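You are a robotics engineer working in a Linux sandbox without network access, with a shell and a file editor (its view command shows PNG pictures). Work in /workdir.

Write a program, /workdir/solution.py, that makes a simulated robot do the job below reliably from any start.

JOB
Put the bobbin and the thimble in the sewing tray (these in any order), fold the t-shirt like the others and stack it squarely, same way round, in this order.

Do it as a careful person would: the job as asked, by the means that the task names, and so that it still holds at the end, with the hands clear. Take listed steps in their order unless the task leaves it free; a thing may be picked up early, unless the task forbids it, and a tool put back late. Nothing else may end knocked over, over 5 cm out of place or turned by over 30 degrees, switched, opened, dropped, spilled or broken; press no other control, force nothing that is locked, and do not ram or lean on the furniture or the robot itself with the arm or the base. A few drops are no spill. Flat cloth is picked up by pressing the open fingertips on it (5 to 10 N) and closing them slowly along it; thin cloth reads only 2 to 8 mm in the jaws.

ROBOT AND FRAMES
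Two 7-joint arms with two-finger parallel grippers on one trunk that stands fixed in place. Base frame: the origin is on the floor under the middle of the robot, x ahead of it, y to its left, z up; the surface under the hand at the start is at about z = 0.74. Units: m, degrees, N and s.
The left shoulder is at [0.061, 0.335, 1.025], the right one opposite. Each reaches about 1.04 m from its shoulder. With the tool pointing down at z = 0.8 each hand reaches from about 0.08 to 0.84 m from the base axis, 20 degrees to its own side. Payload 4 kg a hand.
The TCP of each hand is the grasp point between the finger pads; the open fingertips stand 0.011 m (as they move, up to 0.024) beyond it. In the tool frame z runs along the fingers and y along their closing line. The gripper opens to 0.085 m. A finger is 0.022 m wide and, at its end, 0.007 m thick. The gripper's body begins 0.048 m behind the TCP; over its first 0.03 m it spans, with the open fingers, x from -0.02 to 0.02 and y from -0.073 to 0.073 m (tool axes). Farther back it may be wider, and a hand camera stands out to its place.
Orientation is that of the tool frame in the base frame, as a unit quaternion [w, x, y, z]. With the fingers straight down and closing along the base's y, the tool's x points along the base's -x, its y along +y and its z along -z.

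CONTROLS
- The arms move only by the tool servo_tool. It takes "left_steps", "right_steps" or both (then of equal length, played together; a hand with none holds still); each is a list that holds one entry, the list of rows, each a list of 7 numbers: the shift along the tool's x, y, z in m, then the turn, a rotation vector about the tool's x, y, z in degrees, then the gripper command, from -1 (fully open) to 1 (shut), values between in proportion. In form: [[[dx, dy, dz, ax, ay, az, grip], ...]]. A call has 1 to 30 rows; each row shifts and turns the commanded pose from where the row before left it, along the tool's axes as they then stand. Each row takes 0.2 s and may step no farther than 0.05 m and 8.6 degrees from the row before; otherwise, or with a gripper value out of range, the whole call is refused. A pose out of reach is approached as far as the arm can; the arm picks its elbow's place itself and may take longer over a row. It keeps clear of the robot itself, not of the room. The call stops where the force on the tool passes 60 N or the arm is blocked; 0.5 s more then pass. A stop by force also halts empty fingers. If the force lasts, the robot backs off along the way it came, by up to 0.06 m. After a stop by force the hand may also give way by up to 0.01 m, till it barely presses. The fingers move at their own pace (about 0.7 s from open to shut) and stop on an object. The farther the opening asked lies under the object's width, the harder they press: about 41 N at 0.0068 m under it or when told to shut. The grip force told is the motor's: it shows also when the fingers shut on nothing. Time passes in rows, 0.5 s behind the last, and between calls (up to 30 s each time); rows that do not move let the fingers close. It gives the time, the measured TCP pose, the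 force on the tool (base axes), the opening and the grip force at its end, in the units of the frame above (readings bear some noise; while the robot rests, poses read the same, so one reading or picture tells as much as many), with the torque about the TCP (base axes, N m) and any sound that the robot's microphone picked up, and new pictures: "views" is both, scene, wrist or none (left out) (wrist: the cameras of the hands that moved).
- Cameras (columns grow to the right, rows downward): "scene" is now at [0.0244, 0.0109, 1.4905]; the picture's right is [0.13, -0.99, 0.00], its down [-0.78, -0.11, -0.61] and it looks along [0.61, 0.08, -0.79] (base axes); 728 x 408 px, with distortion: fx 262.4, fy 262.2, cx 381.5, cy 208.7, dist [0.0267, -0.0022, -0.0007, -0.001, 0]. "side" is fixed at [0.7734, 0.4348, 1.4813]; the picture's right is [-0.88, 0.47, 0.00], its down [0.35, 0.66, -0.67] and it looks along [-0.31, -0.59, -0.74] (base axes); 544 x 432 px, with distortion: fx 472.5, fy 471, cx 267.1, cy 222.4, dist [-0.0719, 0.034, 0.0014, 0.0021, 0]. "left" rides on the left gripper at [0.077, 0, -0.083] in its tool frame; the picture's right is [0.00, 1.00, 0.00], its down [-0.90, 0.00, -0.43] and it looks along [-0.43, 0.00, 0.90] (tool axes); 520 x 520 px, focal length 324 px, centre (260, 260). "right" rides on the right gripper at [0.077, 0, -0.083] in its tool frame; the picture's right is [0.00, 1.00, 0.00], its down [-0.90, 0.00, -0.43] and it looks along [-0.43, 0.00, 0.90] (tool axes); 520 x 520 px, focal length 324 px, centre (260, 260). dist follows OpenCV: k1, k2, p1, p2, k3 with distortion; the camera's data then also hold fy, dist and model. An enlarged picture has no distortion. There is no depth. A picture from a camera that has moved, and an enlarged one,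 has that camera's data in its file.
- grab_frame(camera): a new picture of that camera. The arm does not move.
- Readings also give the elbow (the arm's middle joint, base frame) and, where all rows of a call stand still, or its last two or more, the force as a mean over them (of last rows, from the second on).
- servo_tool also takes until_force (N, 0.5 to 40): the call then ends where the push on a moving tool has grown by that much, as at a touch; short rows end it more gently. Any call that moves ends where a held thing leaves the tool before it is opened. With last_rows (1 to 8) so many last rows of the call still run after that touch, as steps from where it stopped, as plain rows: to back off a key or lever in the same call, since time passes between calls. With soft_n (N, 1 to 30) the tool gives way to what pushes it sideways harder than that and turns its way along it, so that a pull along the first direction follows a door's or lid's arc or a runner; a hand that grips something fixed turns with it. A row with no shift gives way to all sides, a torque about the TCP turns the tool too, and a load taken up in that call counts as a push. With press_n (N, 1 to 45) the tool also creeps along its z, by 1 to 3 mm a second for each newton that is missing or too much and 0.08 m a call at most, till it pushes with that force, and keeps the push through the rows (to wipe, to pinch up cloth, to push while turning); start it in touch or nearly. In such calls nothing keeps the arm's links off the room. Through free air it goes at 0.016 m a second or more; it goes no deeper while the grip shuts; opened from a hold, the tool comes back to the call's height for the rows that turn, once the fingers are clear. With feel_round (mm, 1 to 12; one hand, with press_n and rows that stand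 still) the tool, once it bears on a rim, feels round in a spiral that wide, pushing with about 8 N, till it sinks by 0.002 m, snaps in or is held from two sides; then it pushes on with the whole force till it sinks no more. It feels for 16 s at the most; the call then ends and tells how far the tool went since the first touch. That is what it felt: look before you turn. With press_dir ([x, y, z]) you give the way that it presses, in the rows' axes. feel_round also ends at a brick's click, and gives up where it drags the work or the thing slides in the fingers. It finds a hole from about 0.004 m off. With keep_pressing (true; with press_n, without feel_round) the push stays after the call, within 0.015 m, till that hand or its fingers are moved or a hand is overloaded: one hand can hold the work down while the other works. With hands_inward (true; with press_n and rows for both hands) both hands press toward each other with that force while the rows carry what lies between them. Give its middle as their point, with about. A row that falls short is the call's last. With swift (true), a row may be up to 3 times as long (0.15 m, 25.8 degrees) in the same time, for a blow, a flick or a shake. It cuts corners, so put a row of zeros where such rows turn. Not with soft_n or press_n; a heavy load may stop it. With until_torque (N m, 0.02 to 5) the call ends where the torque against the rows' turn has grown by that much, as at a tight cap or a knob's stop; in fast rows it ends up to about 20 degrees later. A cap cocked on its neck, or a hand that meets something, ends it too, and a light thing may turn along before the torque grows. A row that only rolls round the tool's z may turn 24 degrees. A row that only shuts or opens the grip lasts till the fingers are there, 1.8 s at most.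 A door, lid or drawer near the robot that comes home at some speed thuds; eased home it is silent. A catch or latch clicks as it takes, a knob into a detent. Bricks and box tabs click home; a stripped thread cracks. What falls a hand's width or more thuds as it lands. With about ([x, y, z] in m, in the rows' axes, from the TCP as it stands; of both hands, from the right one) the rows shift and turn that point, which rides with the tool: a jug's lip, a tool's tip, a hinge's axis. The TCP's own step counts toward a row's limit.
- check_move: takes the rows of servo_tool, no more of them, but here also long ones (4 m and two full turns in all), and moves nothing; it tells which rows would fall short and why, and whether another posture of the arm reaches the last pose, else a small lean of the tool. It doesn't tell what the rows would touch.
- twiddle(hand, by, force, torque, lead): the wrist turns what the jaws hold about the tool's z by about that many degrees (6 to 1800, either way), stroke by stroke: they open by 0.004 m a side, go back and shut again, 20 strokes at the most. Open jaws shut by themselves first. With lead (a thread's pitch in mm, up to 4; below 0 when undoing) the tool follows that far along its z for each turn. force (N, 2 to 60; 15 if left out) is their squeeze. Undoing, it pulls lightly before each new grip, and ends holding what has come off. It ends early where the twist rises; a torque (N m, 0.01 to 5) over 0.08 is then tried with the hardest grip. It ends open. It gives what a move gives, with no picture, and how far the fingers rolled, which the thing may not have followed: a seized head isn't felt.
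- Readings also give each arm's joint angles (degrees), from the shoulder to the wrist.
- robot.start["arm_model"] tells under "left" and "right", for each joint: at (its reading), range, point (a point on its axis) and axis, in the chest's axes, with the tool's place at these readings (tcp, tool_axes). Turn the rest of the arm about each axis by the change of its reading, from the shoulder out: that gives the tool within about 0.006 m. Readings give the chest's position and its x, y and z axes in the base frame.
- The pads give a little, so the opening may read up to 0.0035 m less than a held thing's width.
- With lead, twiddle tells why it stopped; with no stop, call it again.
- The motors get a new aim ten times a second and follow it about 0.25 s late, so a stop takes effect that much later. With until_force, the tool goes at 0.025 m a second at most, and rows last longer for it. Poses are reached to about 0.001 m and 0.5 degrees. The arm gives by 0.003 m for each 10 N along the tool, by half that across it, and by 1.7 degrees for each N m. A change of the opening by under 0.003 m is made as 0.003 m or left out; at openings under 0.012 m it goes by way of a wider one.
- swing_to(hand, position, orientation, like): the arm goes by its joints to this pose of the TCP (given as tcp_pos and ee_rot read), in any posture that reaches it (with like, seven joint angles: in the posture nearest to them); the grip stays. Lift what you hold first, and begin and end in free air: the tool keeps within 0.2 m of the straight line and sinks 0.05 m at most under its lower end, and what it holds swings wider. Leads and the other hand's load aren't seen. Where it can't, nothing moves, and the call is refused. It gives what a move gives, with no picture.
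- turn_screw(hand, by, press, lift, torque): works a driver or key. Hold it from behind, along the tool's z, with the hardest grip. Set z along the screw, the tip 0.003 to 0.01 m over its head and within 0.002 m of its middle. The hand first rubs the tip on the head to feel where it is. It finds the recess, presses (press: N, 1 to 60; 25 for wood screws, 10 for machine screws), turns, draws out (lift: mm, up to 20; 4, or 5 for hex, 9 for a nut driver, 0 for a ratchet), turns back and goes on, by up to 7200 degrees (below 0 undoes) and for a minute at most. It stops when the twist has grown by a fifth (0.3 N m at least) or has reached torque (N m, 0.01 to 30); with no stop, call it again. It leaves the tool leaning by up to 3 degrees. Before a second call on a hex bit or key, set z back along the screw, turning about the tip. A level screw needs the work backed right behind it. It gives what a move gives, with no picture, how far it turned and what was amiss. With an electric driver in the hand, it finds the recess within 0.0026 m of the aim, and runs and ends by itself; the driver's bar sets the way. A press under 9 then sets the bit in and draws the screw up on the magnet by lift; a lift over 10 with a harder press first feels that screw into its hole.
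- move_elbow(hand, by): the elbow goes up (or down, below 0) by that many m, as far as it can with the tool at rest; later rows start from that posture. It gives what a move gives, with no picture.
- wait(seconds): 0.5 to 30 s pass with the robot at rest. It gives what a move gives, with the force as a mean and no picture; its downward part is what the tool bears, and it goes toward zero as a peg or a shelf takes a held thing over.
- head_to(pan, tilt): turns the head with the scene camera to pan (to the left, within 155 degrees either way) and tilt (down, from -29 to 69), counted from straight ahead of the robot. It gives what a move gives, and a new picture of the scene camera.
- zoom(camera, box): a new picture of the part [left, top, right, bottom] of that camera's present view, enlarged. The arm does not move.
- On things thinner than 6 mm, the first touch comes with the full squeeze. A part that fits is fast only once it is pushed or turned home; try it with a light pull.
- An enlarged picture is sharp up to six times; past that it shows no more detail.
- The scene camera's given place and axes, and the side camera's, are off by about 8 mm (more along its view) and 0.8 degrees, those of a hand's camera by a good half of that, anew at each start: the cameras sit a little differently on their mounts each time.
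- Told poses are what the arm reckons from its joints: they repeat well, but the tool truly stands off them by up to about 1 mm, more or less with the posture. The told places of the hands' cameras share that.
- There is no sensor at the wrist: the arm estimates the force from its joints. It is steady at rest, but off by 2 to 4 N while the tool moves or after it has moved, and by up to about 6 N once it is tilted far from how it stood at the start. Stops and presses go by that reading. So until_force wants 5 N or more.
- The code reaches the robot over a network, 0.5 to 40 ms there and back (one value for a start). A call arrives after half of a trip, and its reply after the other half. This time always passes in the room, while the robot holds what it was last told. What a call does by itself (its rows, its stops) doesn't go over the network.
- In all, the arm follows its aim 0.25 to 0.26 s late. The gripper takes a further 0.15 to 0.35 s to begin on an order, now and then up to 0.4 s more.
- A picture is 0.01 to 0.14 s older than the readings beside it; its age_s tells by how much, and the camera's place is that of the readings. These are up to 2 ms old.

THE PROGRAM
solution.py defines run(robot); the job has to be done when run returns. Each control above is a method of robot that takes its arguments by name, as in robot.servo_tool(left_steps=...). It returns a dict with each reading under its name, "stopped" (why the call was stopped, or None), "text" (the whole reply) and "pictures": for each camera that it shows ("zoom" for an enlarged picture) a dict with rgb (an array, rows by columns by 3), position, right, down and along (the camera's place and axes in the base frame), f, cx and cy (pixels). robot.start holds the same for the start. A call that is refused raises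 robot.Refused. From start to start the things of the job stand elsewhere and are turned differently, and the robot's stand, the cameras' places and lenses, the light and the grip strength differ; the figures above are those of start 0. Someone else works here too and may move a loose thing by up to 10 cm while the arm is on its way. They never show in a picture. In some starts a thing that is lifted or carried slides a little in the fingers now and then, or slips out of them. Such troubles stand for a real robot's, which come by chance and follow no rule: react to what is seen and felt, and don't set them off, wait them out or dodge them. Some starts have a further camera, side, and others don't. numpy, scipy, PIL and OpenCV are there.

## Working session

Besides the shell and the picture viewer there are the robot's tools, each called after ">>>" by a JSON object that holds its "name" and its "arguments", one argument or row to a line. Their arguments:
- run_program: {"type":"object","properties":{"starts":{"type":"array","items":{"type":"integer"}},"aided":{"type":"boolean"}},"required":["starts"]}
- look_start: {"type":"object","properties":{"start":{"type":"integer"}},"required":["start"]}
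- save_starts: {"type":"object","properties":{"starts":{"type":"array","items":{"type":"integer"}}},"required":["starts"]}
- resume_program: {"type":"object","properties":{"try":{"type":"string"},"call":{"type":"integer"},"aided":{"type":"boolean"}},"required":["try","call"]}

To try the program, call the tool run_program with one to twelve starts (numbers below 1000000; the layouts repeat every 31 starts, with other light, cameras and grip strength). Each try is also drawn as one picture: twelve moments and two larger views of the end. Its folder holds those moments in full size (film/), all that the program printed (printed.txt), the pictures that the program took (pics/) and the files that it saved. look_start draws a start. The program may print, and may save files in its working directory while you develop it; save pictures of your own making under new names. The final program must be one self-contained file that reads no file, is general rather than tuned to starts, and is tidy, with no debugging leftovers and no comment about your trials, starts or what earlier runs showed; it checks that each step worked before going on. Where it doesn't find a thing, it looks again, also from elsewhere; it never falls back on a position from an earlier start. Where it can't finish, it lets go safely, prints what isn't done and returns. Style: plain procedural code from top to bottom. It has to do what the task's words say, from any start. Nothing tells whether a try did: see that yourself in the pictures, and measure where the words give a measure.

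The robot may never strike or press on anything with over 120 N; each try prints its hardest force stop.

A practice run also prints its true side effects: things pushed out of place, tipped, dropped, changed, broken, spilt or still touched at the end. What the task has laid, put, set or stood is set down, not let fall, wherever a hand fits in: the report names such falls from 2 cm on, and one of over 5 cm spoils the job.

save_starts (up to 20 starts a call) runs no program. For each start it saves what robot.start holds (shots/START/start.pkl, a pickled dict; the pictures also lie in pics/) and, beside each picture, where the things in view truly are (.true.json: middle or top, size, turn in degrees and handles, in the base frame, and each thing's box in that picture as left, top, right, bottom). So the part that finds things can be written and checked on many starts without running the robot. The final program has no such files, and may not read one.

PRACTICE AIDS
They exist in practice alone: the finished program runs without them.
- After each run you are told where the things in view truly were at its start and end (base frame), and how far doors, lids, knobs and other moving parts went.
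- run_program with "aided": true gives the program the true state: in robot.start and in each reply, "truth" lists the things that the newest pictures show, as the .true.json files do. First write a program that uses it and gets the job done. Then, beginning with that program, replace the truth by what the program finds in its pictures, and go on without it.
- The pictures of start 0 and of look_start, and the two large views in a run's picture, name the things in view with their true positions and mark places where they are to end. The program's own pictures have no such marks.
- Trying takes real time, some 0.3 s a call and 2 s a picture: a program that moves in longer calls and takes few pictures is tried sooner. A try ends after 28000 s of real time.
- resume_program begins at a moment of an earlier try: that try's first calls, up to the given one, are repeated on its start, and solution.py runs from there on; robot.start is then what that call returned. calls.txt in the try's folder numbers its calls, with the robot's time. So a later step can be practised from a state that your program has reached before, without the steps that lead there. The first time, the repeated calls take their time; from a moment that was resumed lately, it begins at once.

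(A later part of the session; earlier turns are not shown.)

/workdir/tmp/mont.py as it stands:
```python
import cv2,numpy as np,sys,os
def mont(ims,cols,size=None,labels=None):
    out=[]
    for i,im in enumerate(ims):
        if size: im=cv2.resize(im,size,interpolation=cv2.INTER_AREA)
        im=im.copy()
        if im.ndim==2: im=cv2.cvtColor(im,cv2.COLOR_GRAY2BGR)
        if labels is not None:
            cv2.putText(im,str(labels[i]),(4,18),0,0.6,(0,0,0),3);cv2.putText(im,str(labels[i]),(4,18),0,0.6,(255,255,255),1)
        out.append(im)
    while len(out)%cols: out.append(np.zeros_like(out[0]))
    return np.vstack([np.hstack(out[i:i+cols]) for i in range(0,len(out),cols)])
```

```bash
cd /workdir; cat > tmp/tab2.py <<'E'
import json,glob,pickle,numpy as np
for s in range(31):
    th={}
    for f in glob.glob(f'shots/{s}/pics/*.true.json'):
        for t in json.load(open(f))['things']:
            th.setdefault(t['name'],[]).append(t)
    d=pickle.load(open(f'shots/{s}/start.pkl','rb'))
    t=th['baby t-shirt'][0]
    o=np.array(t['own_corners']); v=o[2]-o[1]
    print(s,'heapyaw %.0f'%np.degrees(np.arctan2(v[1],v[0])),d['left_tcp_pos'],d['right_tcp_pos'],d['head pan, tilt'],[ {k:v for k,v in x.items() if k not in('box','name')} for x in th.get('folded baby t-shirt',[])[:1]], d['right_ee_rot'])
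E
python3 tmp/tab2.py
```

```text
0 heapyaw 51 [0.4357, 0.1473, 1.0821] [0.4256, -0.1745, 1.09] [7.7, 52.4] [] [0.0, 0.0, 1.0, 0.0]
1 heapyaw 62 [0.4445, 0.1183, 1.0997] [0.4797, -0.256, 1.076] [20.1, 45.0] [{'centre': [0.507, -0.346, 0.77], 'size': [0.163, 0.178, 0.02], 'yaw': -66.0, 'tilt': 0, 'foot_top_z': [0.76, 0.78]}] [0.001, 0.001, 1.0, 0.001]
2 heapyaw 58 [0.3745, 0.0395, 1.0314] [0.4925, -0.3877, 1.0528] [-25.0, 51.5] [{'centre': [0.496, -0.361, 0.77], 'size': [0.163, 0.178, 0.02], 'yaw': -86.0, 'tilt': 0, 'foot_top_z': [0.76, 0.78]}] [0.0, 0.0, 1.0, 0.0]
3 heapyaw 59 [0.5221, 0.1502, 1.0133] [0.4856, -0.2439, 1.0146] [-10.9, 59.3] [{'centre': [0.492, -0.349, 0.77], 'size': [0.163, 0.178, 0.02], 'yaw': -93.0, 'tilt': 0, 'foot_top_z': [0.76, 0.78]}] [0.001, 0.0, 1.0, 0.0]
4 heapyaw 46 [0.5168, 0.1687, 1.0435] [0.4765, -0.2616, 1.0427] [0.4, 50.4] [{'centre': [0.609, -0.388, 0.77], 'size': [0.163, 0.178, 0.02], 'yaw': -112.0, 'tilt': 0, 'foot_top_z': [0.76, 0.78]}] [0.0, 0.0, 1.0, 0.0]
5 heapyaw 86 [0.4512, 0.0923, 1.086] [0.4478, -0.308, 1.0698] [-12.2, 54.2] [{'centre': [0.601, -0.376, 0.77], 'size': [0.163, 0.178, 0.02], 'yaw': -87.0, 'tilt': 0, 'foot_top_z': [0.76, 0.78]}] [0.0, 0.0, 1.0, 0.0]
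6 heapyaw 55 [0.5426, 0.0366, 1.0602] [0.4799, -0.4098, 1.0833] [-2.3, 54.7] [{'centre': [0.78, -0.457, 0.77], 'size': [0.163, 0.178, 0.02], 'yaw': -76.0, 'tilt': 0, 'foot_top_z': [0.76, 0.78]}] [0.0, 0.0, 1.0, 0.0]
7 heapyaw 40 [0.4428, 0.1249, 1.0421] [0.489, -0.3924, 1.0726] [18.9, 65.6] [{'centre': [0.556, -0.402, 0.77], 'size': [0.163, 0.178, 0.02], 'yaw': -75.0, 'tilt': 0, 'foot_top_z': [0.76, 0.78]}] [0.001, 0.0, 1.0, 0.0]
8 heapyaw 69 [0.4552, 0.0633, 1.1039] [0.4388, -0.3206, 1.1031] [-8.1, 47.7] [{'centre': [0.698, -0.453, 0.77], 'size': [0.163, 0.178, 0.02], 'yaw': -92.0, 'tilt': 0, 'foot_top_z': [0.76, 0.78]}] [0.0, 0.0, 1.0, 0.0]
9 heapyaw 49 [0.4499, 0.0953, 1.0297] [0.5536, -0.334, 1.0032] [0.6, 51.5] [{'centre': [0.617, -0.396, 0.77], 'size': [0.163, 0.178, 0.02], 'yaw': -88.0, 'tilt': 0, 'foot_top_z': [0.76, 0.78]}] [0.0, 0.0, 1.0, 0.0]
10 heapyaw 80 [0.5433, -0.006, 1.0652] [0.4092, -0.597, 1.0081] [-19.9, 52.9] [{'centre': [0.65, -0.601, 0.77], 'size': [0.163, 0.178, 0.02], 'yaw': -56.0, 'tilt': 0, 'foot_top_z': [0.76, 0.78]}] [-0.001, 0.0, 1.0, 0.0]
11 heapyaw 58 [0.4968, 0.2213, 1.0639] [0.498, -0.2173, 0.9989] [7.2, 59.2] [{'centre': [0.573, -0.333, 0.77], 'size': [0.163, 0.178, 0.02], 'yaw': -117.0, 'tilt': 0, 'foot_top_z': [0.76, 0.78]}] [0.0, 0.0, 1.0, 0.0]
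12 heapyaw 70 [0.3747, 0.0352, 1.0116] [0.4423, -0.3151, 1.0728] [-9.2, 52.0] [{'centre': [0.633, -0.424, 0.77], 'size': [0.163, 0.178, 0.02], 'yaw': -107.0, 'tilt': 0, 'foot_top_z': [0.76, 0.78]}] [0.001, -0.001, 1.0, 0.0]
13 heapyaw 53 [0.5409, 0.0479, 1.0731] [0.5236, -0.345, 0.9956] [-4.2, 61.3] [{'centre': [0.48, -0.372, 0.77], 'size': [0.163, 0.178, 0.02], 'yaw': -73.0, 'tilt': 0, 'foot_top_z': [0.76, 0.78]}] [0.001, 0.0, 1.0, 0.0]
14 heapyaw 106 [0.4504, 0.6024, 1.0892] [0.3703, 0.0665, 1.0213] [46.6, 56.1] [] [0.0, 0.0, 1.0, 0.001]
15 heapyaw 54 [0.4552, 0.0628, 1.1029] [0.4445, -0.312, 1.0589] [-12.8, 52.9] [] [-0.001, -0.001, 1.0, 0.0]
16 heapyaw 75 [0.5424, 0.0349, 1.0951] [0.4337, -0.395, 1.0969] [-20.1, 52.3] [{'centre': [0.544, -0.496, 0.77], 'size': [0.163, 0.178, 0.02], 'yaw': -64.0, 'tilt': 0, 'foot_top_z': [0.76, 0.78]}] [0.0, -0.001, 1.0, 0.0]
17 heapyaw 57 [0.4333, 0.1529, 1.0786] [0.4966, -0.2208, 1.0635] [-0.2, 58.5] [{'centre': [0.654, -0.332, 0.77], 'size': [0.163, 0.178, 0.02], 'yaw': -62.0, 'tilt': 0, 'foot_top_z': [0.76, 0.78]}] [0.001, 0.0, 1.0, 0.001]
18 heapyaw 68 [0.5332, 0.1069, 1.0242] [0.5258, -0.3487, 1.0041] [-6.7, 54.9] [{'centre': [0.544, -0.389, 0.77], 'size': [0.163, 0.178, 0.02], 'yaw': -100.0, 'tilt': 0, 'foot_top_z': [0.76, 0.78]}] [0.0, -0.001, 1.0, 0.0]
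19 heapyaw 58 [0.5262, 0.1345, 1.0266] [0.4403, -0.319, 1.0742] [-16.4, 58.5] [{'centre': [0.453, -0.436, 0.77], 'size': [0.163, 0.178, 0.02], 'yaw': -92.0, 'tilt': 0, 'foot_top_z': [0.76, 0.78]}] [0.0, 0.001, 1.0, 0.0]
20 heapyaw 65 [0.4546, 0.0691, 1.0975] [0.4618, -0.4246, 1.028] [-27.5, 49.3] [{'centre': [0.452, -0.389, 0.77], 'size': [0.163, 0.178, 0.02], 'yaw': -75.0, 'tilt': 0, 'foot_top_z': [0.76, 0.78]}] [0.001, 0.0, 1.0, 0.001]
21 heapyaw 37 [0.4457, 0.1114, 1.0451] [0.504, -0.3726, 1.0381] [2.0, 60.3] [{'centre': [0.533, -0.379, 0.77], 'size': [0.163, 0.178, 0.02], 'yaw': -116.0, 'tilt': 0, 'foot_top_z': [0.76, 0.78]}] [0.001, 0.0, 1.0, 0.0]
22 heapyaw 37 [0.4433, 0.1242, 1.068] [0.4177, -0.348, 1.0896] [-28.0, 58.0] [{'centre': [0.56, -0.446, 0.77], 'size': [0.163, 0.178, 0.02], 'yaw': -62.0, 'tilt': 0, 'foot_top_z': [0.76, 0.78]}] [0.001, 0.001, 1.0, 0.0]
23 heapyaw 70 [0.4401, 0.1324, 1.0778] [0.4458, -0.3104, 1.1013] [-10.8, 50.7] [{'centre': [0.667, -0.395, 0.77], 'size': [0.163, 0.178, 0.02], 'yaw': -121.0, 'tilt': 0, 'foot_top_z': [0.76, 0.78]}] [0.0, 0.0, 1.0, 0.0]
24 heapyaw 71 [0.4562, 0.062, 1.0178] [0.4765, -0.2608, 1.0748] [-6.5, 58.7] [{'centre': [0.621, -0.421, 0.77], 'size': [0.163, 0.178, 0.02], 'yaw': -85.0, 'tilt': 0, 'foot_top_z': [0.76, 0.78]}] [0.001, -0.001, 1.0, 0.001]
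25 heapyaw 66 [0.525, 0.1401, 1.0125] [0.4309, -0.1598, 1.0835] [-7.1, 51.2] [{'centre': [0.58, -0.339, 0.77], 'size': [0.163, 0.178, 0.02], 'yaw': -66.0, 'tilt': 0, 'foot_top_z': [0.76, 0.78]}] [0.0, 0.0, 1.0, 0.0]
26 heapyaw 75 [0.493, 0.2289, 1.0414] [0.4994, -0.2153, 1.018] [-7.2, 55.6] [{'centre': [0.505, -0.335, 0.77], 'size': [0.163, 0.178, 0.02], 'yaw': -51.0, 'tilt': 0, 'foot_top_z': [0.76, 0.78]}] [0.001, -0.001, 1.0, 0.001]
27 heapyaw 62 [0.4987, 0.2157, 1.0268] [0.4642, -0.2825, 1.0458] [3.1, 53.2] [{'centre': [0.653, -0.345, 0.77], 'size': [0.163, 0.178, 0.02], 'yaw': -103.0, 'tilt': 0, 'foot_top_z': [0.76, 0.78]}] [0.001, 0.0, 1.0, 0.001]
28 heapyaw 38 [0.3755, 0.0189, 1.0168] [0.4098, -0.3566, 1.0892] [-39.6, 61.8] [{'centre': [0.589, -0.487, 0.77], 'size': [0.163, 0.178, 0.02], 'yaw': -111.0, 'tilt': 0, 'foot_top_z': [0.76, 0.78]}] [0.002, -0.003, 1.0, 0.0]
29 heapyaw 41 [0.5053, 0.1992, 0.9939] [0.4945, -0.2253, 1.0288] [-24.0, 46.4] [{'centre': [0.596, -0.312, 0.77], 'size': [0.163, 0.178, 0.02], 'yaw': -98.0, 'tilt': 0, 'foot_top_z': [0.76, 0.78]}] [0.0, 0.0, 1.0, 0.0]
30 heapyaw 60 [0.5095, 0.1891, 1.0127] [0.4773, -0.2606, 1.0767] [-30.5, 54.9] [{'centre': [0.702, -0.35, 0.77], 'size': [0.163, 0.178, 0.02], 'yaw': -79.0, 'tilt': 0, 'foot_top_z': [0.76, 0.78]}] [0.002, -0.001, 1.0, 0.001]
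```

>>> {"name": "look_start", "arguments": {
  "start": 14
}}

```text
time: 0.0
left_tcp_pos: [0.4504, 0.6024, 1.0892]
left_ee_rot: [0.0, 0.0, 1.0, 0.0]
left_wrist_force: [0.0, 0.0, 0.0]
left_ft_torque: [0.0, 0.0, 0.0]
left_opening: 0.0853
left_grip_force: 0.1
left_joint angles: [-16.8, 23.7, 29.9, 70.8, -11.6, 88.4, -135.1]
left_elbow: [0.223, 0.3859, 1.4092]
right_tcp_pos: [0.3703, 0.0665, 1.0213]
right_ee_rot: [0.0, 0.0, 1.0, 0.001]
right_wrist_force: [0.0, 0.0, 0.0]
right_ft_torque: [0.0, 0.0, 0.0]
right_opening: 0.0853
right_grip_force: 0.0
right_joint angles: [51.8, 27.7, 0.0, 74.4, 0.0, 77.8, 128.2]
right_elbow: [0.1851, -0.1791, 1.397]
chest position: [-0.0001, -0.0001, 1.0247]
chest axes: [[1.0, 0.0, 0.0], [0.0, 1.0, 0.0], [0.0, 0.0, 1.0]]
head pan, tilt: [46.6, 56.1]
pictures: runs/003_start14/pics/000_scene.png, runs/003_start14/pics/000_right.png, runs/003_start14/pics/000_left.png, runs/003_start14/pics/000_side.png
```

```bash
cd /workdir; python3 -c "
import sys; sys.path.insert(0,'tmp')
from mont import *
ims=[cv2.imread(f'shots/{s}/pics/000_scene.png') for s in [14,10,3,8]]
a=mont(ims,2,None,[14,10,3,8])
ims=[cv2.imread(f'shots/{s}/pics/000_side.png') for s in [14,10,3]]
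b=mont(ims,3,(485,385),[14,10,3])
b=cv2.copyMakeBorder(b,0,0,0,a.shape[1]-b.shape[1],0)
cv2.imwrite('tmp/a.png',np.vstack([a,b]))
"
```

```text
(no output)
```

View /workdir/tmp/a.png

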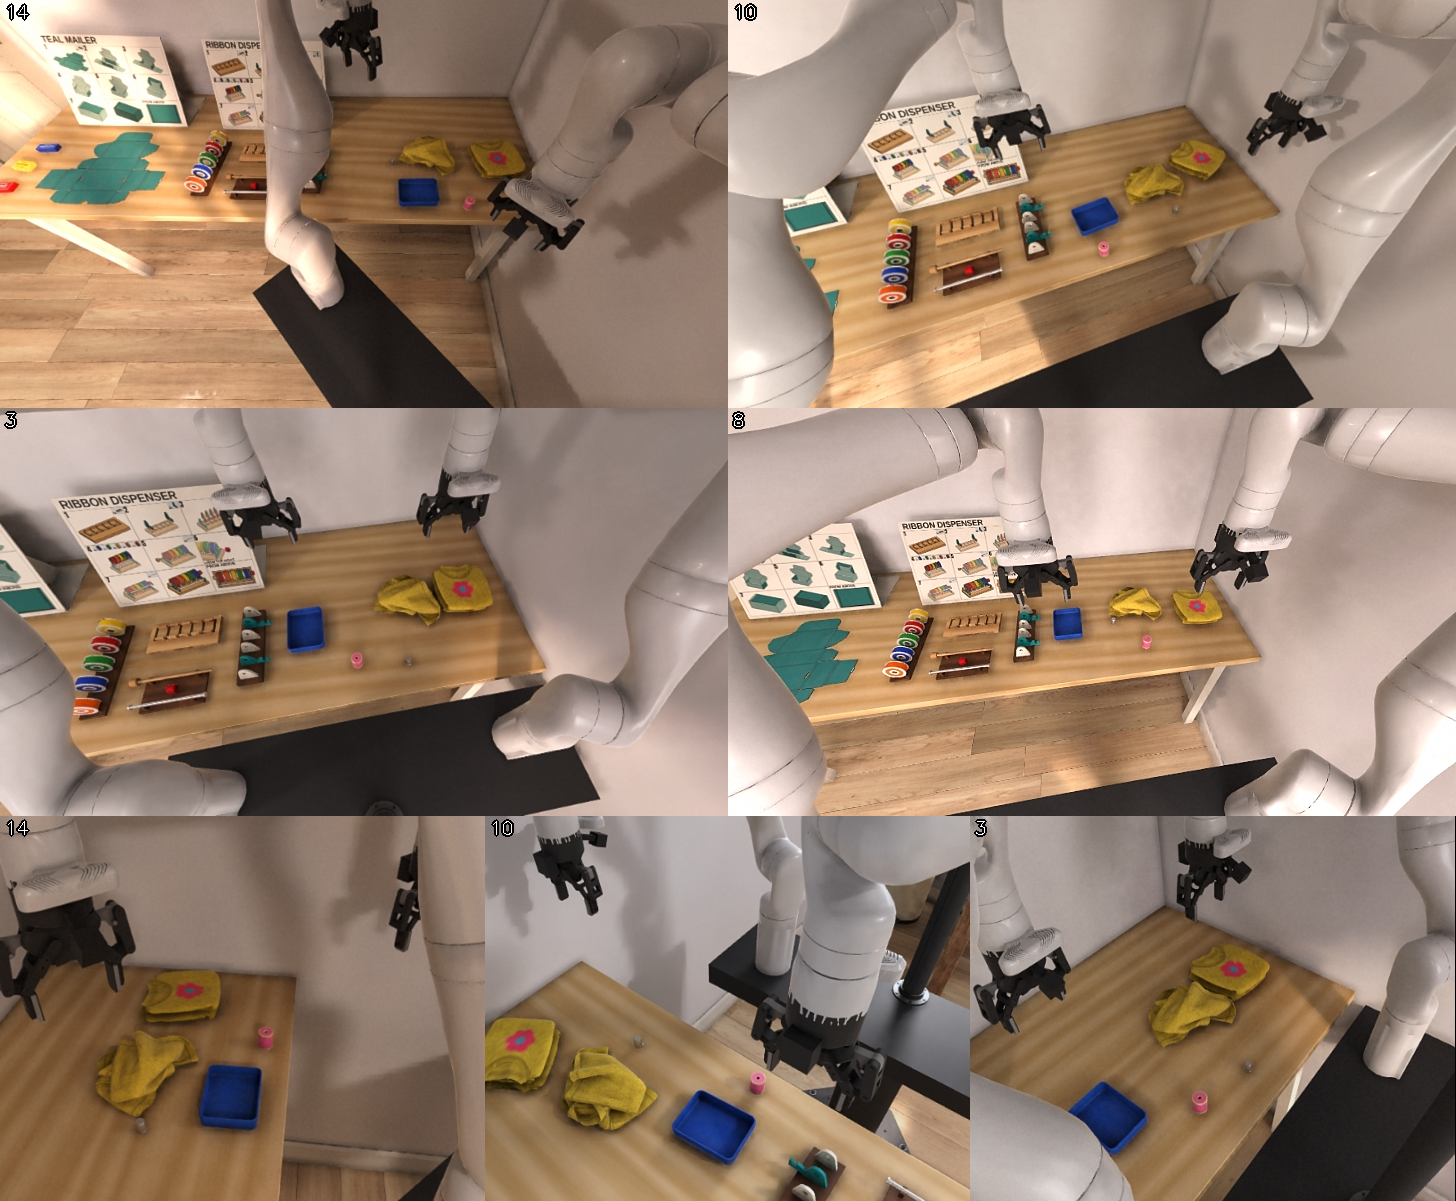

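```bash
cd /workdir; mkdir -p dev; cat > dev/lib0.py <<'E'
import time
import numpy as np, cv2
from scipy.spatial.transform import Rotation as Rot, Slerp
TZ=0.74
S={}
def upd(r):
    S['r']=r
    return r
def pose(h):
    r=S['r'];q=r[h+'_ee_rot']
    return np.array(r[h+'_tcp_pos']),Rot.from_quat([q[1],q[2],q[3],q[0]])
def down(yaw=0,pitch=0,roll=0):
    # yaw about base z; pitch>0: fingers point forward (+x); roll>0: fingers point left
    return Rot.from_euler('z',yaw,degrees=True)*Rot.from_euler('x',roll,degrees=True)*Rot.from_euler('y',-pitch,degrees=True)*Rot.from_quat([0,1,0,0])
G={'left':-1.0,'right':-1.0}
def grip_of(w): return float(np.clip(1-2*w/0.085,-1,1))
def rows_of(h,way,p,R):
    rows=[]
    for q,Q,g in way:
        d=R.inv().apply(q-p);a=(R.inv()*Q).as_rotvec(degrees=True)
        rows.append([*map(float,d),*map(float,a),float(g)]);p,R=q,Q
    return rows
def play(robot,ways,**kw):
    n=len(next(iter(ways.values())))
    for i in range(0,n,30):
        a={}
        for h,w in ways.items():
            p,R=pose(h) if i==0 else w[i-1][:2]
            a[h+'_steps']=[rows_of(h,w[i:i+30],p,R)]
            G[h]=w[min(n,i+30)-1][2]
        k=dict(kw)
        if i+30<n: k.pop('views',None)
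        r=upd(robot.servo_tool(**a,**k))
        if r['stopped']: print('STOP',r['stopped']);break
    return r
def move(robot,step=0.04,ang=8,minrows=1,**tg):
    kw={k:tg.pop(k) for k in list(tg) if k not in('left','right')}
    tg={h:(t if isinstance(t,list) else [t]) for h,t in tg.items()}
    m=len(next(iter(tg.values())))
    cur={h:pose(h) for h in tg};ways={h:[] for h in tg}
    for j in range(m):
        n=minrows;T={}
        for h in tg:
            t=tg[h][j];p,R=cur[h]
            q=p if t[0] is None else np.array(t[0],float);Q=R if len(t)<2 or t[1] is None else t[1]
            g=t[2] if len(t)>2 else (ways[h][-1][2] if ways[h] else G[h])
            T[h]=(q,Q,g)
            n=max(n,int(np.ceil(np.linalg.norm(q-p)/step)),int(np.ceil(np.degrees((R.inv()*Q).magnitude())/ang)))
        for h in tg:
            p,R=cur[h];q,Q,g=T[h];v=(R.inv()*Q).as_rotvec()
            for i in range(1,n+1): ways[h].append((p+(q-p)*i/n,R*Rot.from_rotvec(v*i/n),g))
            cur[h]=(q,Q)
    return play(robot,ways,**kw)
def show(h,tag=''):
    r=S['r'];print(tag,h,'t=%.1f'%r['time'],r[h+'_tcp_pos'],'F',r[h+'_wrist_force'],'open',r[h+'_opening'],'gf',r[h+'_grip_force'],'J',r[h+'_joint angles'],'real %.0f'%(time.time()-S['t0']),flush=True)
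def init(robot):
    S['t0']=time.time();upd(robot.start)
    for h in G: G[h]=1.0 if robot.start[h+'_opening']<0.012 else grip_of(robot.start[h+'_opening'])
E
cat > dev/e1.py <<'E'
def run(robot):
    init(robot)
    r=move(robot,right=([0.66,-0.117,0.93],down(0,0)),left=([0.45,0.25,1.1],down(0)),views='wrist')
    show('right')
    print(r['text'])
    robot.zoom(camera='right',box=[130,60,390,320])
    r=move(robot,right=([0.73,-0.117,0.95],down(0,-25)),views='wrist')
    show('right')
    r=move(robot,right=([0.66,-0.33,0.93],down(0,0)),views='wrist')
    show('right')
    r=move(robot,right=([0.66,-0.12,1.2],down(0,-25)),views='wrist')
    show('right')
    print(r['text'])
    print(robot.check_move(right_steps=[[[0,0,0.4,0,0,0,-1]]]))
    print([x for x in dir(robot) if not x.startswith('_')])
E
cat dev/lib0.py dev/e1.py > solution.py
```

```text
(no output)
```

>>> {"name": "run_program", "arguments": {
  "starts": [0],
  "aided": true
}}

```text
start 0: the program ran to its end; ended at 8 s after 6 calls; force stops 0; side effects: none; picture: runs/004_start0/film.png
truly, at the start (base frame, m): bobbin middle [0.543, -0.034, 0.759], turned -164.0 degrees; tee tray top [0.632, 0.14, 0.744], turned 0.0 degrees; thimble middle [0.504, 0.032, 0.751], turned 64.0 degrees; baby t-shirt middle [0.728, -0.117, 0.763], its own corners (two of the hem, then the upper outer ends) [[0.775, -0.174, 0.775], [0.625, -0.151, 0.742], [0.73, -0.02, 0.741], [0.797, -0.16, 0.767]], the middle of its top edge [0.786, -0.173, 0.742], 25% lying open; reel divider middle [0.517, 0.29, 0.771], turned 0.0 degrees; end cheek middle [0.555, 0.275, 0.771], turned 0.0 degrees; reel divider middle [0.593, 0.29, 0.771], turned 0.0 degrees; sewing tray middle [0.632, 0.14,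 0.754], turned 0.0 degrees; reel divider middle [0.631, 0.29, 0.771], turned 0.0 degrees; upright holder middle [0.612, 0.29, 0.747], turned 0.0 degrees; end cheek middle [0.669, 0.275, 0.771], turned 0.0 degrees; reel divider middle [0.707, 0.29, 0.771], turned 0.0 degrees
truly, at the end (base frame, m): bobbin middle [0.543, -0.034, 0.759], turned -164.0 degrees; tee tray top [0.632, 0.14, 0.744], turned 0.0 degrees; thimble middle [0.504, 0.032, 0.751], turned 64.0 degrees; baby t-shirt middle [0.728, -0.117, 0.763], its own corners (two of the hem, then the upper outer ends) [[0.775, -0.174, 0.775], [0.625, -0.151, 0.742], [0.73, -0.02, 0.741], [0.797, -0.16, 0.767]], the middle of its top edge [0.786, -0.173, 0.742], 25% lying open; folded baby t-shirt middle [0.737, -0.322, 0.77], turned -83.0 degrees; folded baby t-shirt middle [0.747, -0.314, 0.75], turned -86.0 degrees; reel divider middle [0.517, 0.29, 0.771], turned 0.0 degrees; end cheek middle [0.555, 0.275, 0.771], turned 0.0 degrees; reel divider middle [0.593, 0.29, 0.771], turned 0.0 degrees; reel divider middle [0.631, 0.29, 0.771], turned 0.0 degrees; upright holder middle [0.612, 0.29, 0.747], turned 0.0 degrees; end cheek middle [0.669, 0.275, 0.771], turned 0.0 degrees; guide bar middle [0.486, 0.475, 0.764], turned -180.0 degrees; sewing tray middle [0.632, 0.14, 0.754], turned 0.0 degrees; rod knob middle [0.518, 0.475, 0.759], turned -180.0 degrees; reel divider middle [0.707, 0.29, 0.771], turned 0.0 degrees
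', 'every row is in reach': '', 'truth': [{'name': 'bobbin', 'centre': [0.543, -0.034, 0.759], 'size': [0.03, 0.03, 0.038], 'yaw': -164.0, 'tilt': 0, 'foot_top_z': [0.74, 0.778]}, {'name': 'tee tray', 'top': [0.632, 0.14, 0.744], 'size': [0.124, 0.094], 'yaw': 0.0}, {'name': 'thimble', 'centre': [0.504, 0.032, 0.751], 'size': [0.02, 0.02, 0.023], 'yaw': 64.0, 'tilt': 0, 'foot_top_z': [0.74, 0.763]}, {'name': 'baby t-shirt', 'centre': [0.728, -0.117, 0.763], 'corners': [[0.621, -0.144, 0.748], [0.772, -0.192, 0.742], [0.81, -0.077, 0.748], [0.721, -0.009, 0.743]], 'top_z': 0.81, 'own_corners': [[0.775, -0.174, 0.775], [0.625, -0.151, 0.742], [0.73, -0.02, 0.741], [0.797, -0.16, 0.767]], 'lies_open': 0.25, 'neck': [0.786, -0.173, 0.742]}, {'name': 'folded baby t-shirt', 'centre': [0.737, -0.322, 0.77], 'size': [0.163, 0.178, 0.02], 'yaw': -83.0, 'tilt': 0, 'foot_top_z': [0.76, 0.78]}, {'name': 'folded baby t-shirt', 'centre': [0.747, -0.314, 0.75], 'size': [0.163, 0.178, 0.02], 'yaw': -86.0, 'tilt': 0, 'foot_top_z': [0.738, 0.762]}, {'name': 'reel divider', 'centre': [0.517, 0.29, 0.771], 'size': [0.006, 0.044, 0.054], 'yaw': 0.0, 'tilt': 0, 'foot_top_z': [0.744, 0.798]}, {'name': 'end cheek', 'centre': [0.555, 0.275, 0.771], 'size': [0.006, 0.074, 0.054], 'yaw': 0.0, 'tilt': 0, 'foot_top_z': [0.744, 0.798]}, {'name': 'reel divider', 'centre': [0.593, 0.29, 0.771], 'size': [0.006, 0.044, 0.054], 'yaw': 0.0, 'tilt': 0, 'foot_top_z': [0.744, 0.798]}, {'name': 'reel divider', 'centre': [0.631, 0.29, 0.771], 'size': [0.006, 0.044, 0.054], 'yaw': 0.0, 'tilt': 0, 'foot_top_z': [0.744, 0.798]}, {'name': 'upright holder', 'centre': [0.612, 0.29, 0.747], 'size': [0.224, 0.064, 0.014], 'yaw': 0.0, 'tilt': 0, 'foot_top_z': [0.74, 0.754]}, {'name': 'end cheek', 'centre': [0.669, 0.275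, 0.771], 'size': [0.006, 0.074, 0.054], 'yaw': 0.0, 'tilt': 0, 'foot_top_z': [0.744, 0.798]}, {'name': 'guide bar', 'centre': [0.486, 0.475, 0.764], 'size': [0.013, 0.013, 0.173], 'yaw': -180.0, 'tilt': 90, 'foot_top_z': [0.756, 0.772]}, {'name': 'sewing tray', 'centre': [0.632, 0.14, 0.754], 'size': [0.13, 0.1, 0.028], 'yaw': 0.0, 'tilt': 0, 'foot_top_z': [0.74, 0.768]}, {'name': 'rod knob', 'centre': [0.518, 0.475, 0.759], 'size': [0.022, 0.022, 0.019], 'yaw': -180.0, 'tilt': 90, 'foot_top_z': [0.747, 0.771]}, {'name': 'reel divider', 'centre': [0.707, 0.29, 0.771], 'size': [0.006, 0.044, 0.054], 'yaw': 0.0, 'tilt': 0, 'foot_top_z': [0.744, 0.798]}], 'pictures': {}}
['Refused', 'start']
```

```bash
cd /workdir; ls -R runs/004_start0; cat runs/004_start0/calls.txt; cut -c1-400 runs/004_start0/printed.txt | head -70
```

```text
runs/004_start0:
calls.txt
film
film.png
pics
printed.txt
solution.py

runs/004_start0/film:
00_0s.png
01_0s.png
02_0s.png
03_6s.png
04_6s.png
05_6s.png
06_6s.png
07_6s.png
08_6s.png
09_8s.png
10_8s.png
11_8s.png

runs/004_start0/pics:
000_left.json
000_left.png
000_right.json
000_right.png
000_scene.json
000_scene.png
000_side.json
000_side.png
001_left.json
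001_left.png
001_right.json
001_right.png
002_zoom.json
002_zoom.png
003_right.json
003_right.png
004_right.json
004_right.png
006_right.json
006_right.png
1 2.1 s servo_tool
2 2.2 s zoom
3 3.6 s servo_tool
4 5.6 s servo_tool
5 7.6 s servo_tool
6 7.6 s check_move
 right t=2.1 [0.6599, -0.1167, 0.9292] F [0.3, -1.2, -1.1] open 0.0851 gf 0.1 J [7.5, 55.2, -35.5, 47.2, 28.6, 84.3, 147.1] real 4
time: 2.1
left_tcp_pos: [0.4499, 0.2503, 1.0993]
left_ee_rot: [0.0, 0.0, 1.0, -0.001]
left_wrist_force: [0.6, -1.9, -0.7]
left_ft_torque: [0.21, -0.18, 0.02]
left_opening: 0.0851
left_grip_force: 0.1
left_joint angles: [-4.3, 12.8, -20.2, 83.0, 4.3, 85.0, 164.2]
left_elbow: [0.15, 0.3431, 1.436]
right_tcp_pos: [0.6599, -0.1167, 0.9292]
right_ee_rot: [-0.002, 0.0, 1.0, 0.0]
right_wrist_force: [0.3, -1.2, -1.1]
right_ft_torque: [-0.08, 0.12, 0.27]
right_opening: 0.0851
right_grip_force: 0.1
right_joint angles: [7.5, 55.2, -35.5, 47.2, 28.6, 84.3, 147.1]
right_elbow: [0.4008, -0.2911, 1.2681]
left joints allow a turn about the tool's z of: [10.0, -350.0]
right joints allow a turn about the tool's z of: [350.0, -30.0]
chest position: [0.0001, -0.0001, 1.0245]
chest axes: [[1.0, 0.0, 0.0], [0.0, 1.0, 0.0], [0.0, 0.0, 1.0]]
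head pan, tilt: [7.7, 52.4]
 right t=3.6 [0.6828, -0.1171, 0.9366] F [-0.3, -0.9, 0.5] open 0.0851 gf 0.0 J [15.3, 69.6, -33.2, 9.9, 28.6, 109.4, 158.2] real 7
 right t=5.6 [0.6599, -0.3295, 0.9307] F [-0.8, -1.7, -1.5] open 0.0851 gf 0.0 J [-15.4, 49.9, -36.7, 59.2, 27.7, 78.8, 164.1] real 10
 right t=7.6 [0.6601, -0.2476, 1.036] F [-0.1, -1.6, -0.9] open 0.0851 gf 0.1 J [5.2, 58.5, -15.8, 14.7, 12.2, 116.7, 170.1] real 13
time: 7.6
left_tcp_pos: [0.4499, 0.2499, 1.0992]
left_ee_rot: [0.0, 0.0, 1.0, 0.0]
left_wrist_force: [1.1, -0.5, -0.4]
left_ft_torque: [0.1, 0.02, 0.03]
left_opening: 0.0851
left_grip_force: 0.1
left_joint angles: [-4.2, 12.8, -20.2, 83.0, 4.4, 85.0, 164.0]
left_elbow: [0.1511, 0.3419, 1.4358]
right_tcp_pos: [0.6601, -0.2476, 1.036]
right_ee_rot: [-0.083, -0.001, 0.997, 0.001]
right_wrist_force: [-0.1, -1.6, -0.9]
right_ft_torque: [0.14, 0.12, 0.26]
right_opening: 0.0851
right_grip_force: 0.1
right_joint angles: [5.2, 58.5, -15.8, 14.7, 12.2, 116.7, 170.1]
right_elbow: [0.4171, -0.303, 1.246]
right hand out of reach, approached as far as the arm can: row 4 (row 4: joint 6 at its end (1 is at the shoulder); short by 0.018 m and 1.0 degrees)
right joints allow a turn about the tool's z of: [350.0, 0.0]
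chest position: [0.0001, -0.0001, 1.0245]
chest axes: [[1.0, 0.0, 0.0], [0.0, 1.0, 0.0], [0.0, 0.0, 1.0]]
head pan, tilt: [7.7, 52.4]
{'stopped': None, 'text': 'every row is in reach', 'every row is in reach': '', 'truth': [{'name': 'bobbin', 'centre': [0.543, -0.034, 0.759], 'size': [0.03, 0.03, 0.038], 'yaw': -164.0, 'tilt': 0, 'foot_top_z': [0.74, 0.778]}, {'name': 'tee tray', 'top': [0.632, 0.14, 0.744], 'size': [0.124, 0.094], 'yaw': 0.0}, {'name': 'thimble', 'centre': [0.504, 0.032, 0.751], 'size': [0.02, 0.02, 0.023], 'ya
['Refused', 'start']
```

```bash
cd /workdir; python3 -c "
import sys; sys.path.insert(0,'tmp')
from mont import *
import glob
fs=['001_right','002_zoom','003_right','004_right']
ims=[cv2.imread(f'runs/004_start0/pics/{f}.png') for f in fs]
print([i.shape for i in ims])
cv2.imwrite('tmp/a.png',mont(ims,2,(640,640),fs))
"; cat runs/004_start0/pics/002_zoom.json
```

```text
[(520, 520, 3), (520, 520, 3), (520, 520, 3), (520, 520, 3)]
{"position": [0.5835, -0.1172, 1.0121], "right": [-0.0007, 1.0, 0.0006], "down": [0.9041, 0.0004, 0.4272], "along": [0.4272, 0.0008, -0.9041], "f": 647.1, "cx": 260.0, "cy": 400.0, "age_s": 0.018}
```

View /workdir/tmp/a.png

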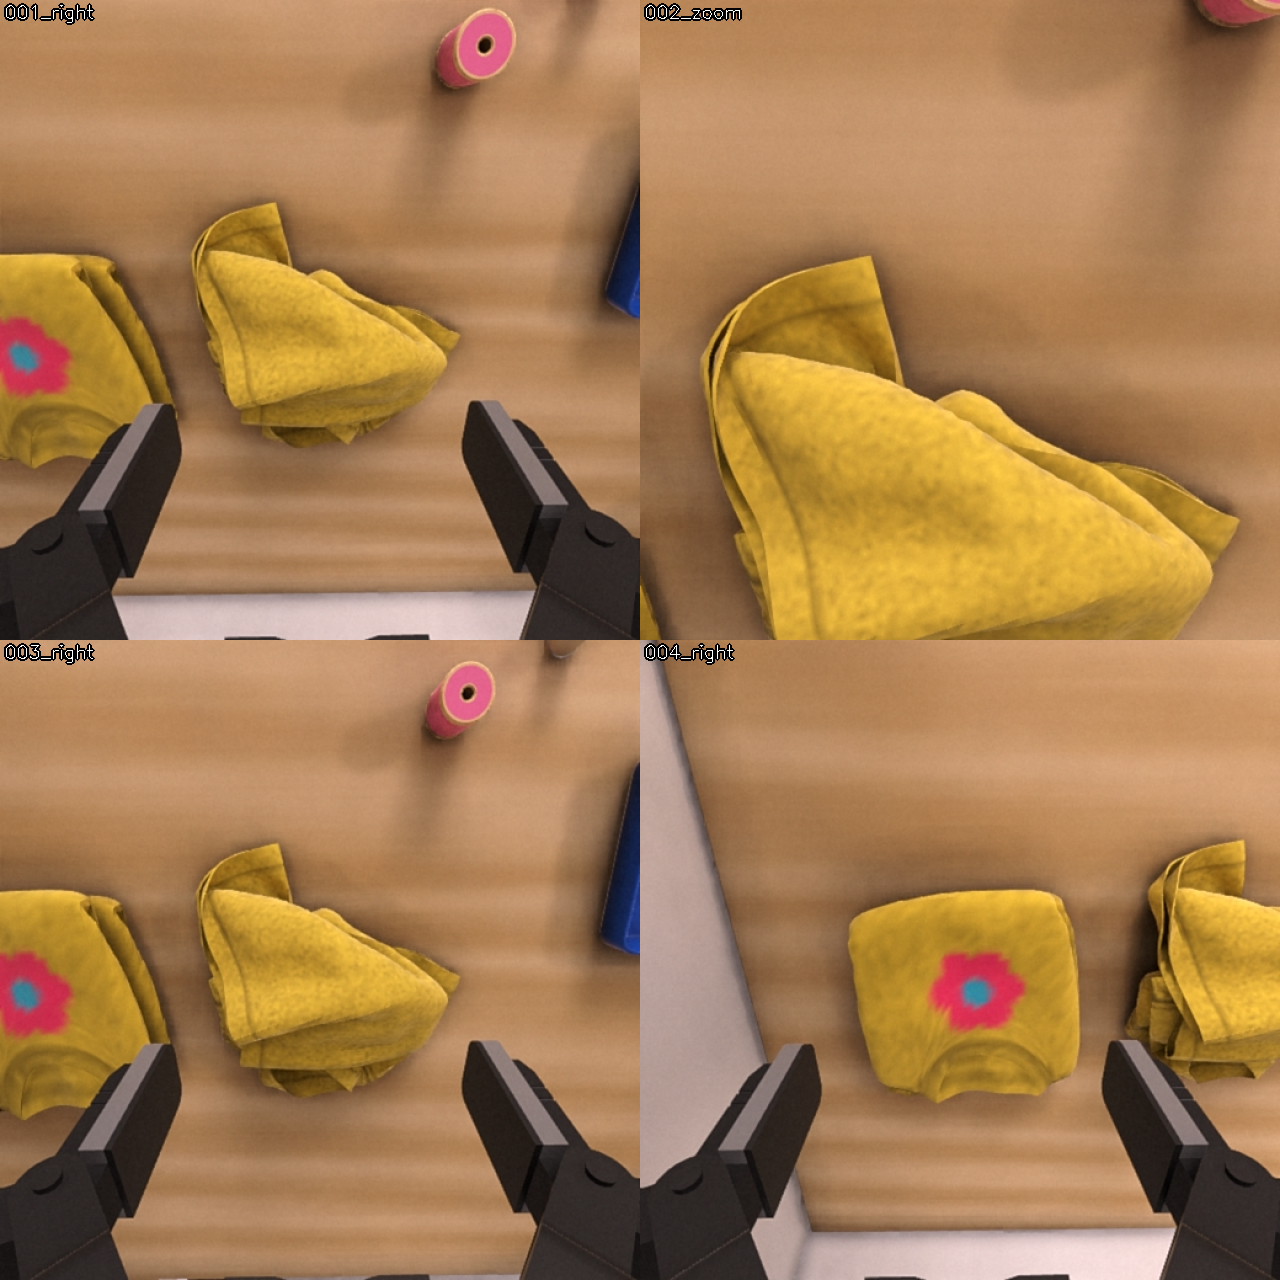

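```bash
cd /workdir; cat >> dev/lib0.py <<'E'
def proj(c,P):
    d=np.atleast_2d(P)-c['position'];z=d@c['along'];x=d@c['right']/z;y=d@c['down']/z
    if 'dist' in c:
        k1,k2,p1,p2,k3=c['dist'];r2=x*x+y*y;k=1+k1*r2+k2*r2*r2+k3*r2**3
        x,y=x*k+2*p1*x*y+p2*(r2+2*x*x),y*k+p1*(r2+2*y*y)+2*p2*x*y
    return np.c_[c['cx']+c['f']*x,c['cy']+c.get('fy',c['f'])*y]
def zoom_at(robot,cam,c,P,size):
    u=proj(c,P)[0];h=size/2*c['f']/((np.array(P)-c['position'])@c['along'])
    H,W=c['rgb'].shape[:2]
    u=np.clip(u,[h,h],[W-h,H-h])
    return robot.zoom(camera=cam,box=[int(u[0]-h),int(u[1]-h),int(u[0]+h),int(u[1]+h)])['pictures']['zoom']
def shirt(r=None):
    for t in (r or S['r']).get('truth',[]):
        if t['name']=='baby t-shirt': return t
E
cat > dev/e1.py <<'E'
def run(robot):
    init(robot)
    C=np.array([0.728,-0.117,0.77])
    zoom_at(robot,'side',robot.start['pictures']['side'],C,0.26)
    move(robot,left=([0.45,0.3,1.1],down(0)))
    for p,R in [([0.68,-0.12,0.9],down(0)),([0.70,-0.27,0.87],down(0,0,25)),([0.72,-0.10,0.9],down(-90)),([0.76,-0.12,0.9],down(-180,5)),([0.72,-0.2,0.9],down(-270,0))]:
        r=move(robot,right=(p,R),views='wrist')
        show('right')
        zoom_at(robot,'right',r['pictures']['right'],C,0.24)
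E
cat dev/lib0.py dev/e1.py > solution.py
cat > tmp/v.py <<'E'
import sys; sys.path.insert(0,'/workdir/tmp')
from mont import *
import glob
# usage: v.py run pattern cols size
run=sorted(glob.glob(f'/workdir/runs/{sys.argv[1]}*'))[-1]
fs=[]
for p in sys.argv[2].split(','): fs+=sorted(glob.glob(f'{run}/{p}.png'))+sorted(glob.glob(f'{run}/{p}.jpg'))
if len(sys.argv)>5: fs=sorted(fs)
cols=int(sys.argv[3]);sz=int(sys.argv[4])
ims=[]
for f in fs:
    im=cv2.imread(f);h,w=im.shape[:2];k=sz/max(h,w)
    im=cv2.resize(im,(int(round(w*k)),int(round(h*k))),interpolation=cv2.INTER_AREA if k<1 else cv2.INTER_CUBIC);ims.append(im)
H=max(i.shape[0] for i in ims);W=max(i.shape[1] for i in ims)
ims=[cv2.copyMakeBorder(i,0,H-i.shape[0],0,W-i.shape[1],0) for i in ims]
cv2.imwrite('/workdir/tmp/a.png',mont(ims,cols,None,[os.path.basename(f)[:-4] for f in fs]))
E
```

```text
(no output)
```

>>> {"name": "run_program", "arguments": {
  "starts": [0]
}}

```text
start 0: the program ran to its end; ended at 15 s after 12 calls; force stops 0; side effects: none; picture: runs/005_start0/film.png
truly, at the start (base frame, m): bobbin middle [0.543, -0.034, 0.759], turned -164.0 degrees; tee tray top [0.632, 0.14, 0.744], turned 0.0 degrees; thimble middle [0.504, 0.032, 0.751], turned 64.0 degrees; baby t-shirt middle [0.728, -0.117, 0.763], its own corners (two of the hem, then the upper outer ends) [[0.775, -0.174, 0.775], [0.625, -0.151, 0.742], [0.73, -0.02, 0.741], [0.797, -0.16, 0.767]], the middle of its top edge [0.786, -0.173, 0.742], 25% lying open; reel divider middle [0.517, 0.29, 0.771], turned 0.0 degrees; end cheek middle [0.555, 0.275, 0.771], turned 0.0 degrees; reel divider middle [0.593, 0.29, 0.771], turned 0.0 degrees; sewing tray middle [0.632, 0.14, 0.754], turned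 0.0 degrees; reel divider middle [0.631, 0.29, 0.771], turned 0.0 degrees; upright holder middle [0.612, 0.29, 0.747], turned 0.0 degrees; end cheek middle [0.669, 0.275, 0.771], turned 0.0 degrees; reel divider middle [0.707, 0.29, 0.771], turned 0.0 degrees
truly, at the end (base frame, m): bobbin middle [0.543, -0.034, 0.759], turned -164.0 degrees; tee tray top [0.632, 0.14, 0.744], turned 0.0 degrees; thimble middle [0.504, 0.032, 0.751], turned 64.0 degrees; baby t-shirt middle [0.728, -0.117, 0.763], its own corners (two of the hem, then the upper outer ends) [[0.775, -0.174, 0.775], [0.625, -0.151, 0.742], [0.73, -0.02, 0.741], [0.797, -0.16, 0.767]], the middle of its top edge [0.786, -0.173, 0.742], 25% lying open; folded baby t-shirt middle [0.737, -0.322, 0.77], turned -83.0 degrees; folded baby t-shirt middle [0.747, -0.314, 0.75], turned -86.0 degrees; reel divider middle [0.517, 0.29, 0.771], turned 0.0 degrees; end cheek middle [0.555, 0.275, 0.771], turned 0.0 degrees; reel divider middle [0.593, 0.29, 0.771], turned 0.0 degrees; reel divider middle [0.631, 0.29, 0.771], turned 0.0 degrees; guide bar middle [0.486, 0.475, 0.764], turned -180.0 degrees; sewing tray middle [0.632, 0.14, 0.754], turned 0.0 degrees; upright holder middle [0.612, 0.29, 0.747], turned 0.0 degrees; rod knob middle [0.518, 0.475, 0.759], turned -180.0 degrees; end cheek middle [0.669, 0.275, 0.771], turned 0.0 degrees; rod holder middle [0.517, 0.475, 0.752], turned -90.0 degrees
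 right t=3.7 [0.6807, -0.1195, 0.9] F [-0.1, -1.2, -1.2] open 0.0851 gf 0.0 J [8.1, 59.3, -34.6, 43.4, 29.3, 83.6, 148.8] real 5
STOP stopped in row 4 (right hand): the arm was blocked (upper arm on something outside); the commanded pose is now the measured one
 right t=5.9 [0.6954, -0.2292, 0.8781] F [-0.2, -2.1, -1.0] open 0.0851 gf 0.0 J [-14.8, 58.9, -40.0, 55.4, 16.0, 70.2, 168.4] real 8
 right t=8.9 [0.72, -0.1002, 0.8992] F [2.5, -2.0, 0.2] open 0.0851 gf 0.1 J [17.4, 66.2, -10.7, 21.9, 10.0, 92.1, 68.4] real 13
 right t=10.6 [0.729, -0.105, 0.9003] F [-0.4, 0.0, 1.0] open 0.0851 gf 0.0 J [18.6, 74.6, -6.6, 2.1, 6.9, 104.3, 48.5] real 16
 right t=15.3 [0.7199, -0.2007, 0.8997] F [0.6, -2.3, -0.7] open 0.0851 gf 0.2 J [14.2, 58.6, 11.6, 37.9, -10.0, 84.0, -97.5] real 23
```

```bash
cd /workdir; python3 tmp/v.py 005 'pics/*zoom' 3 520
```

```text
(no output)
```

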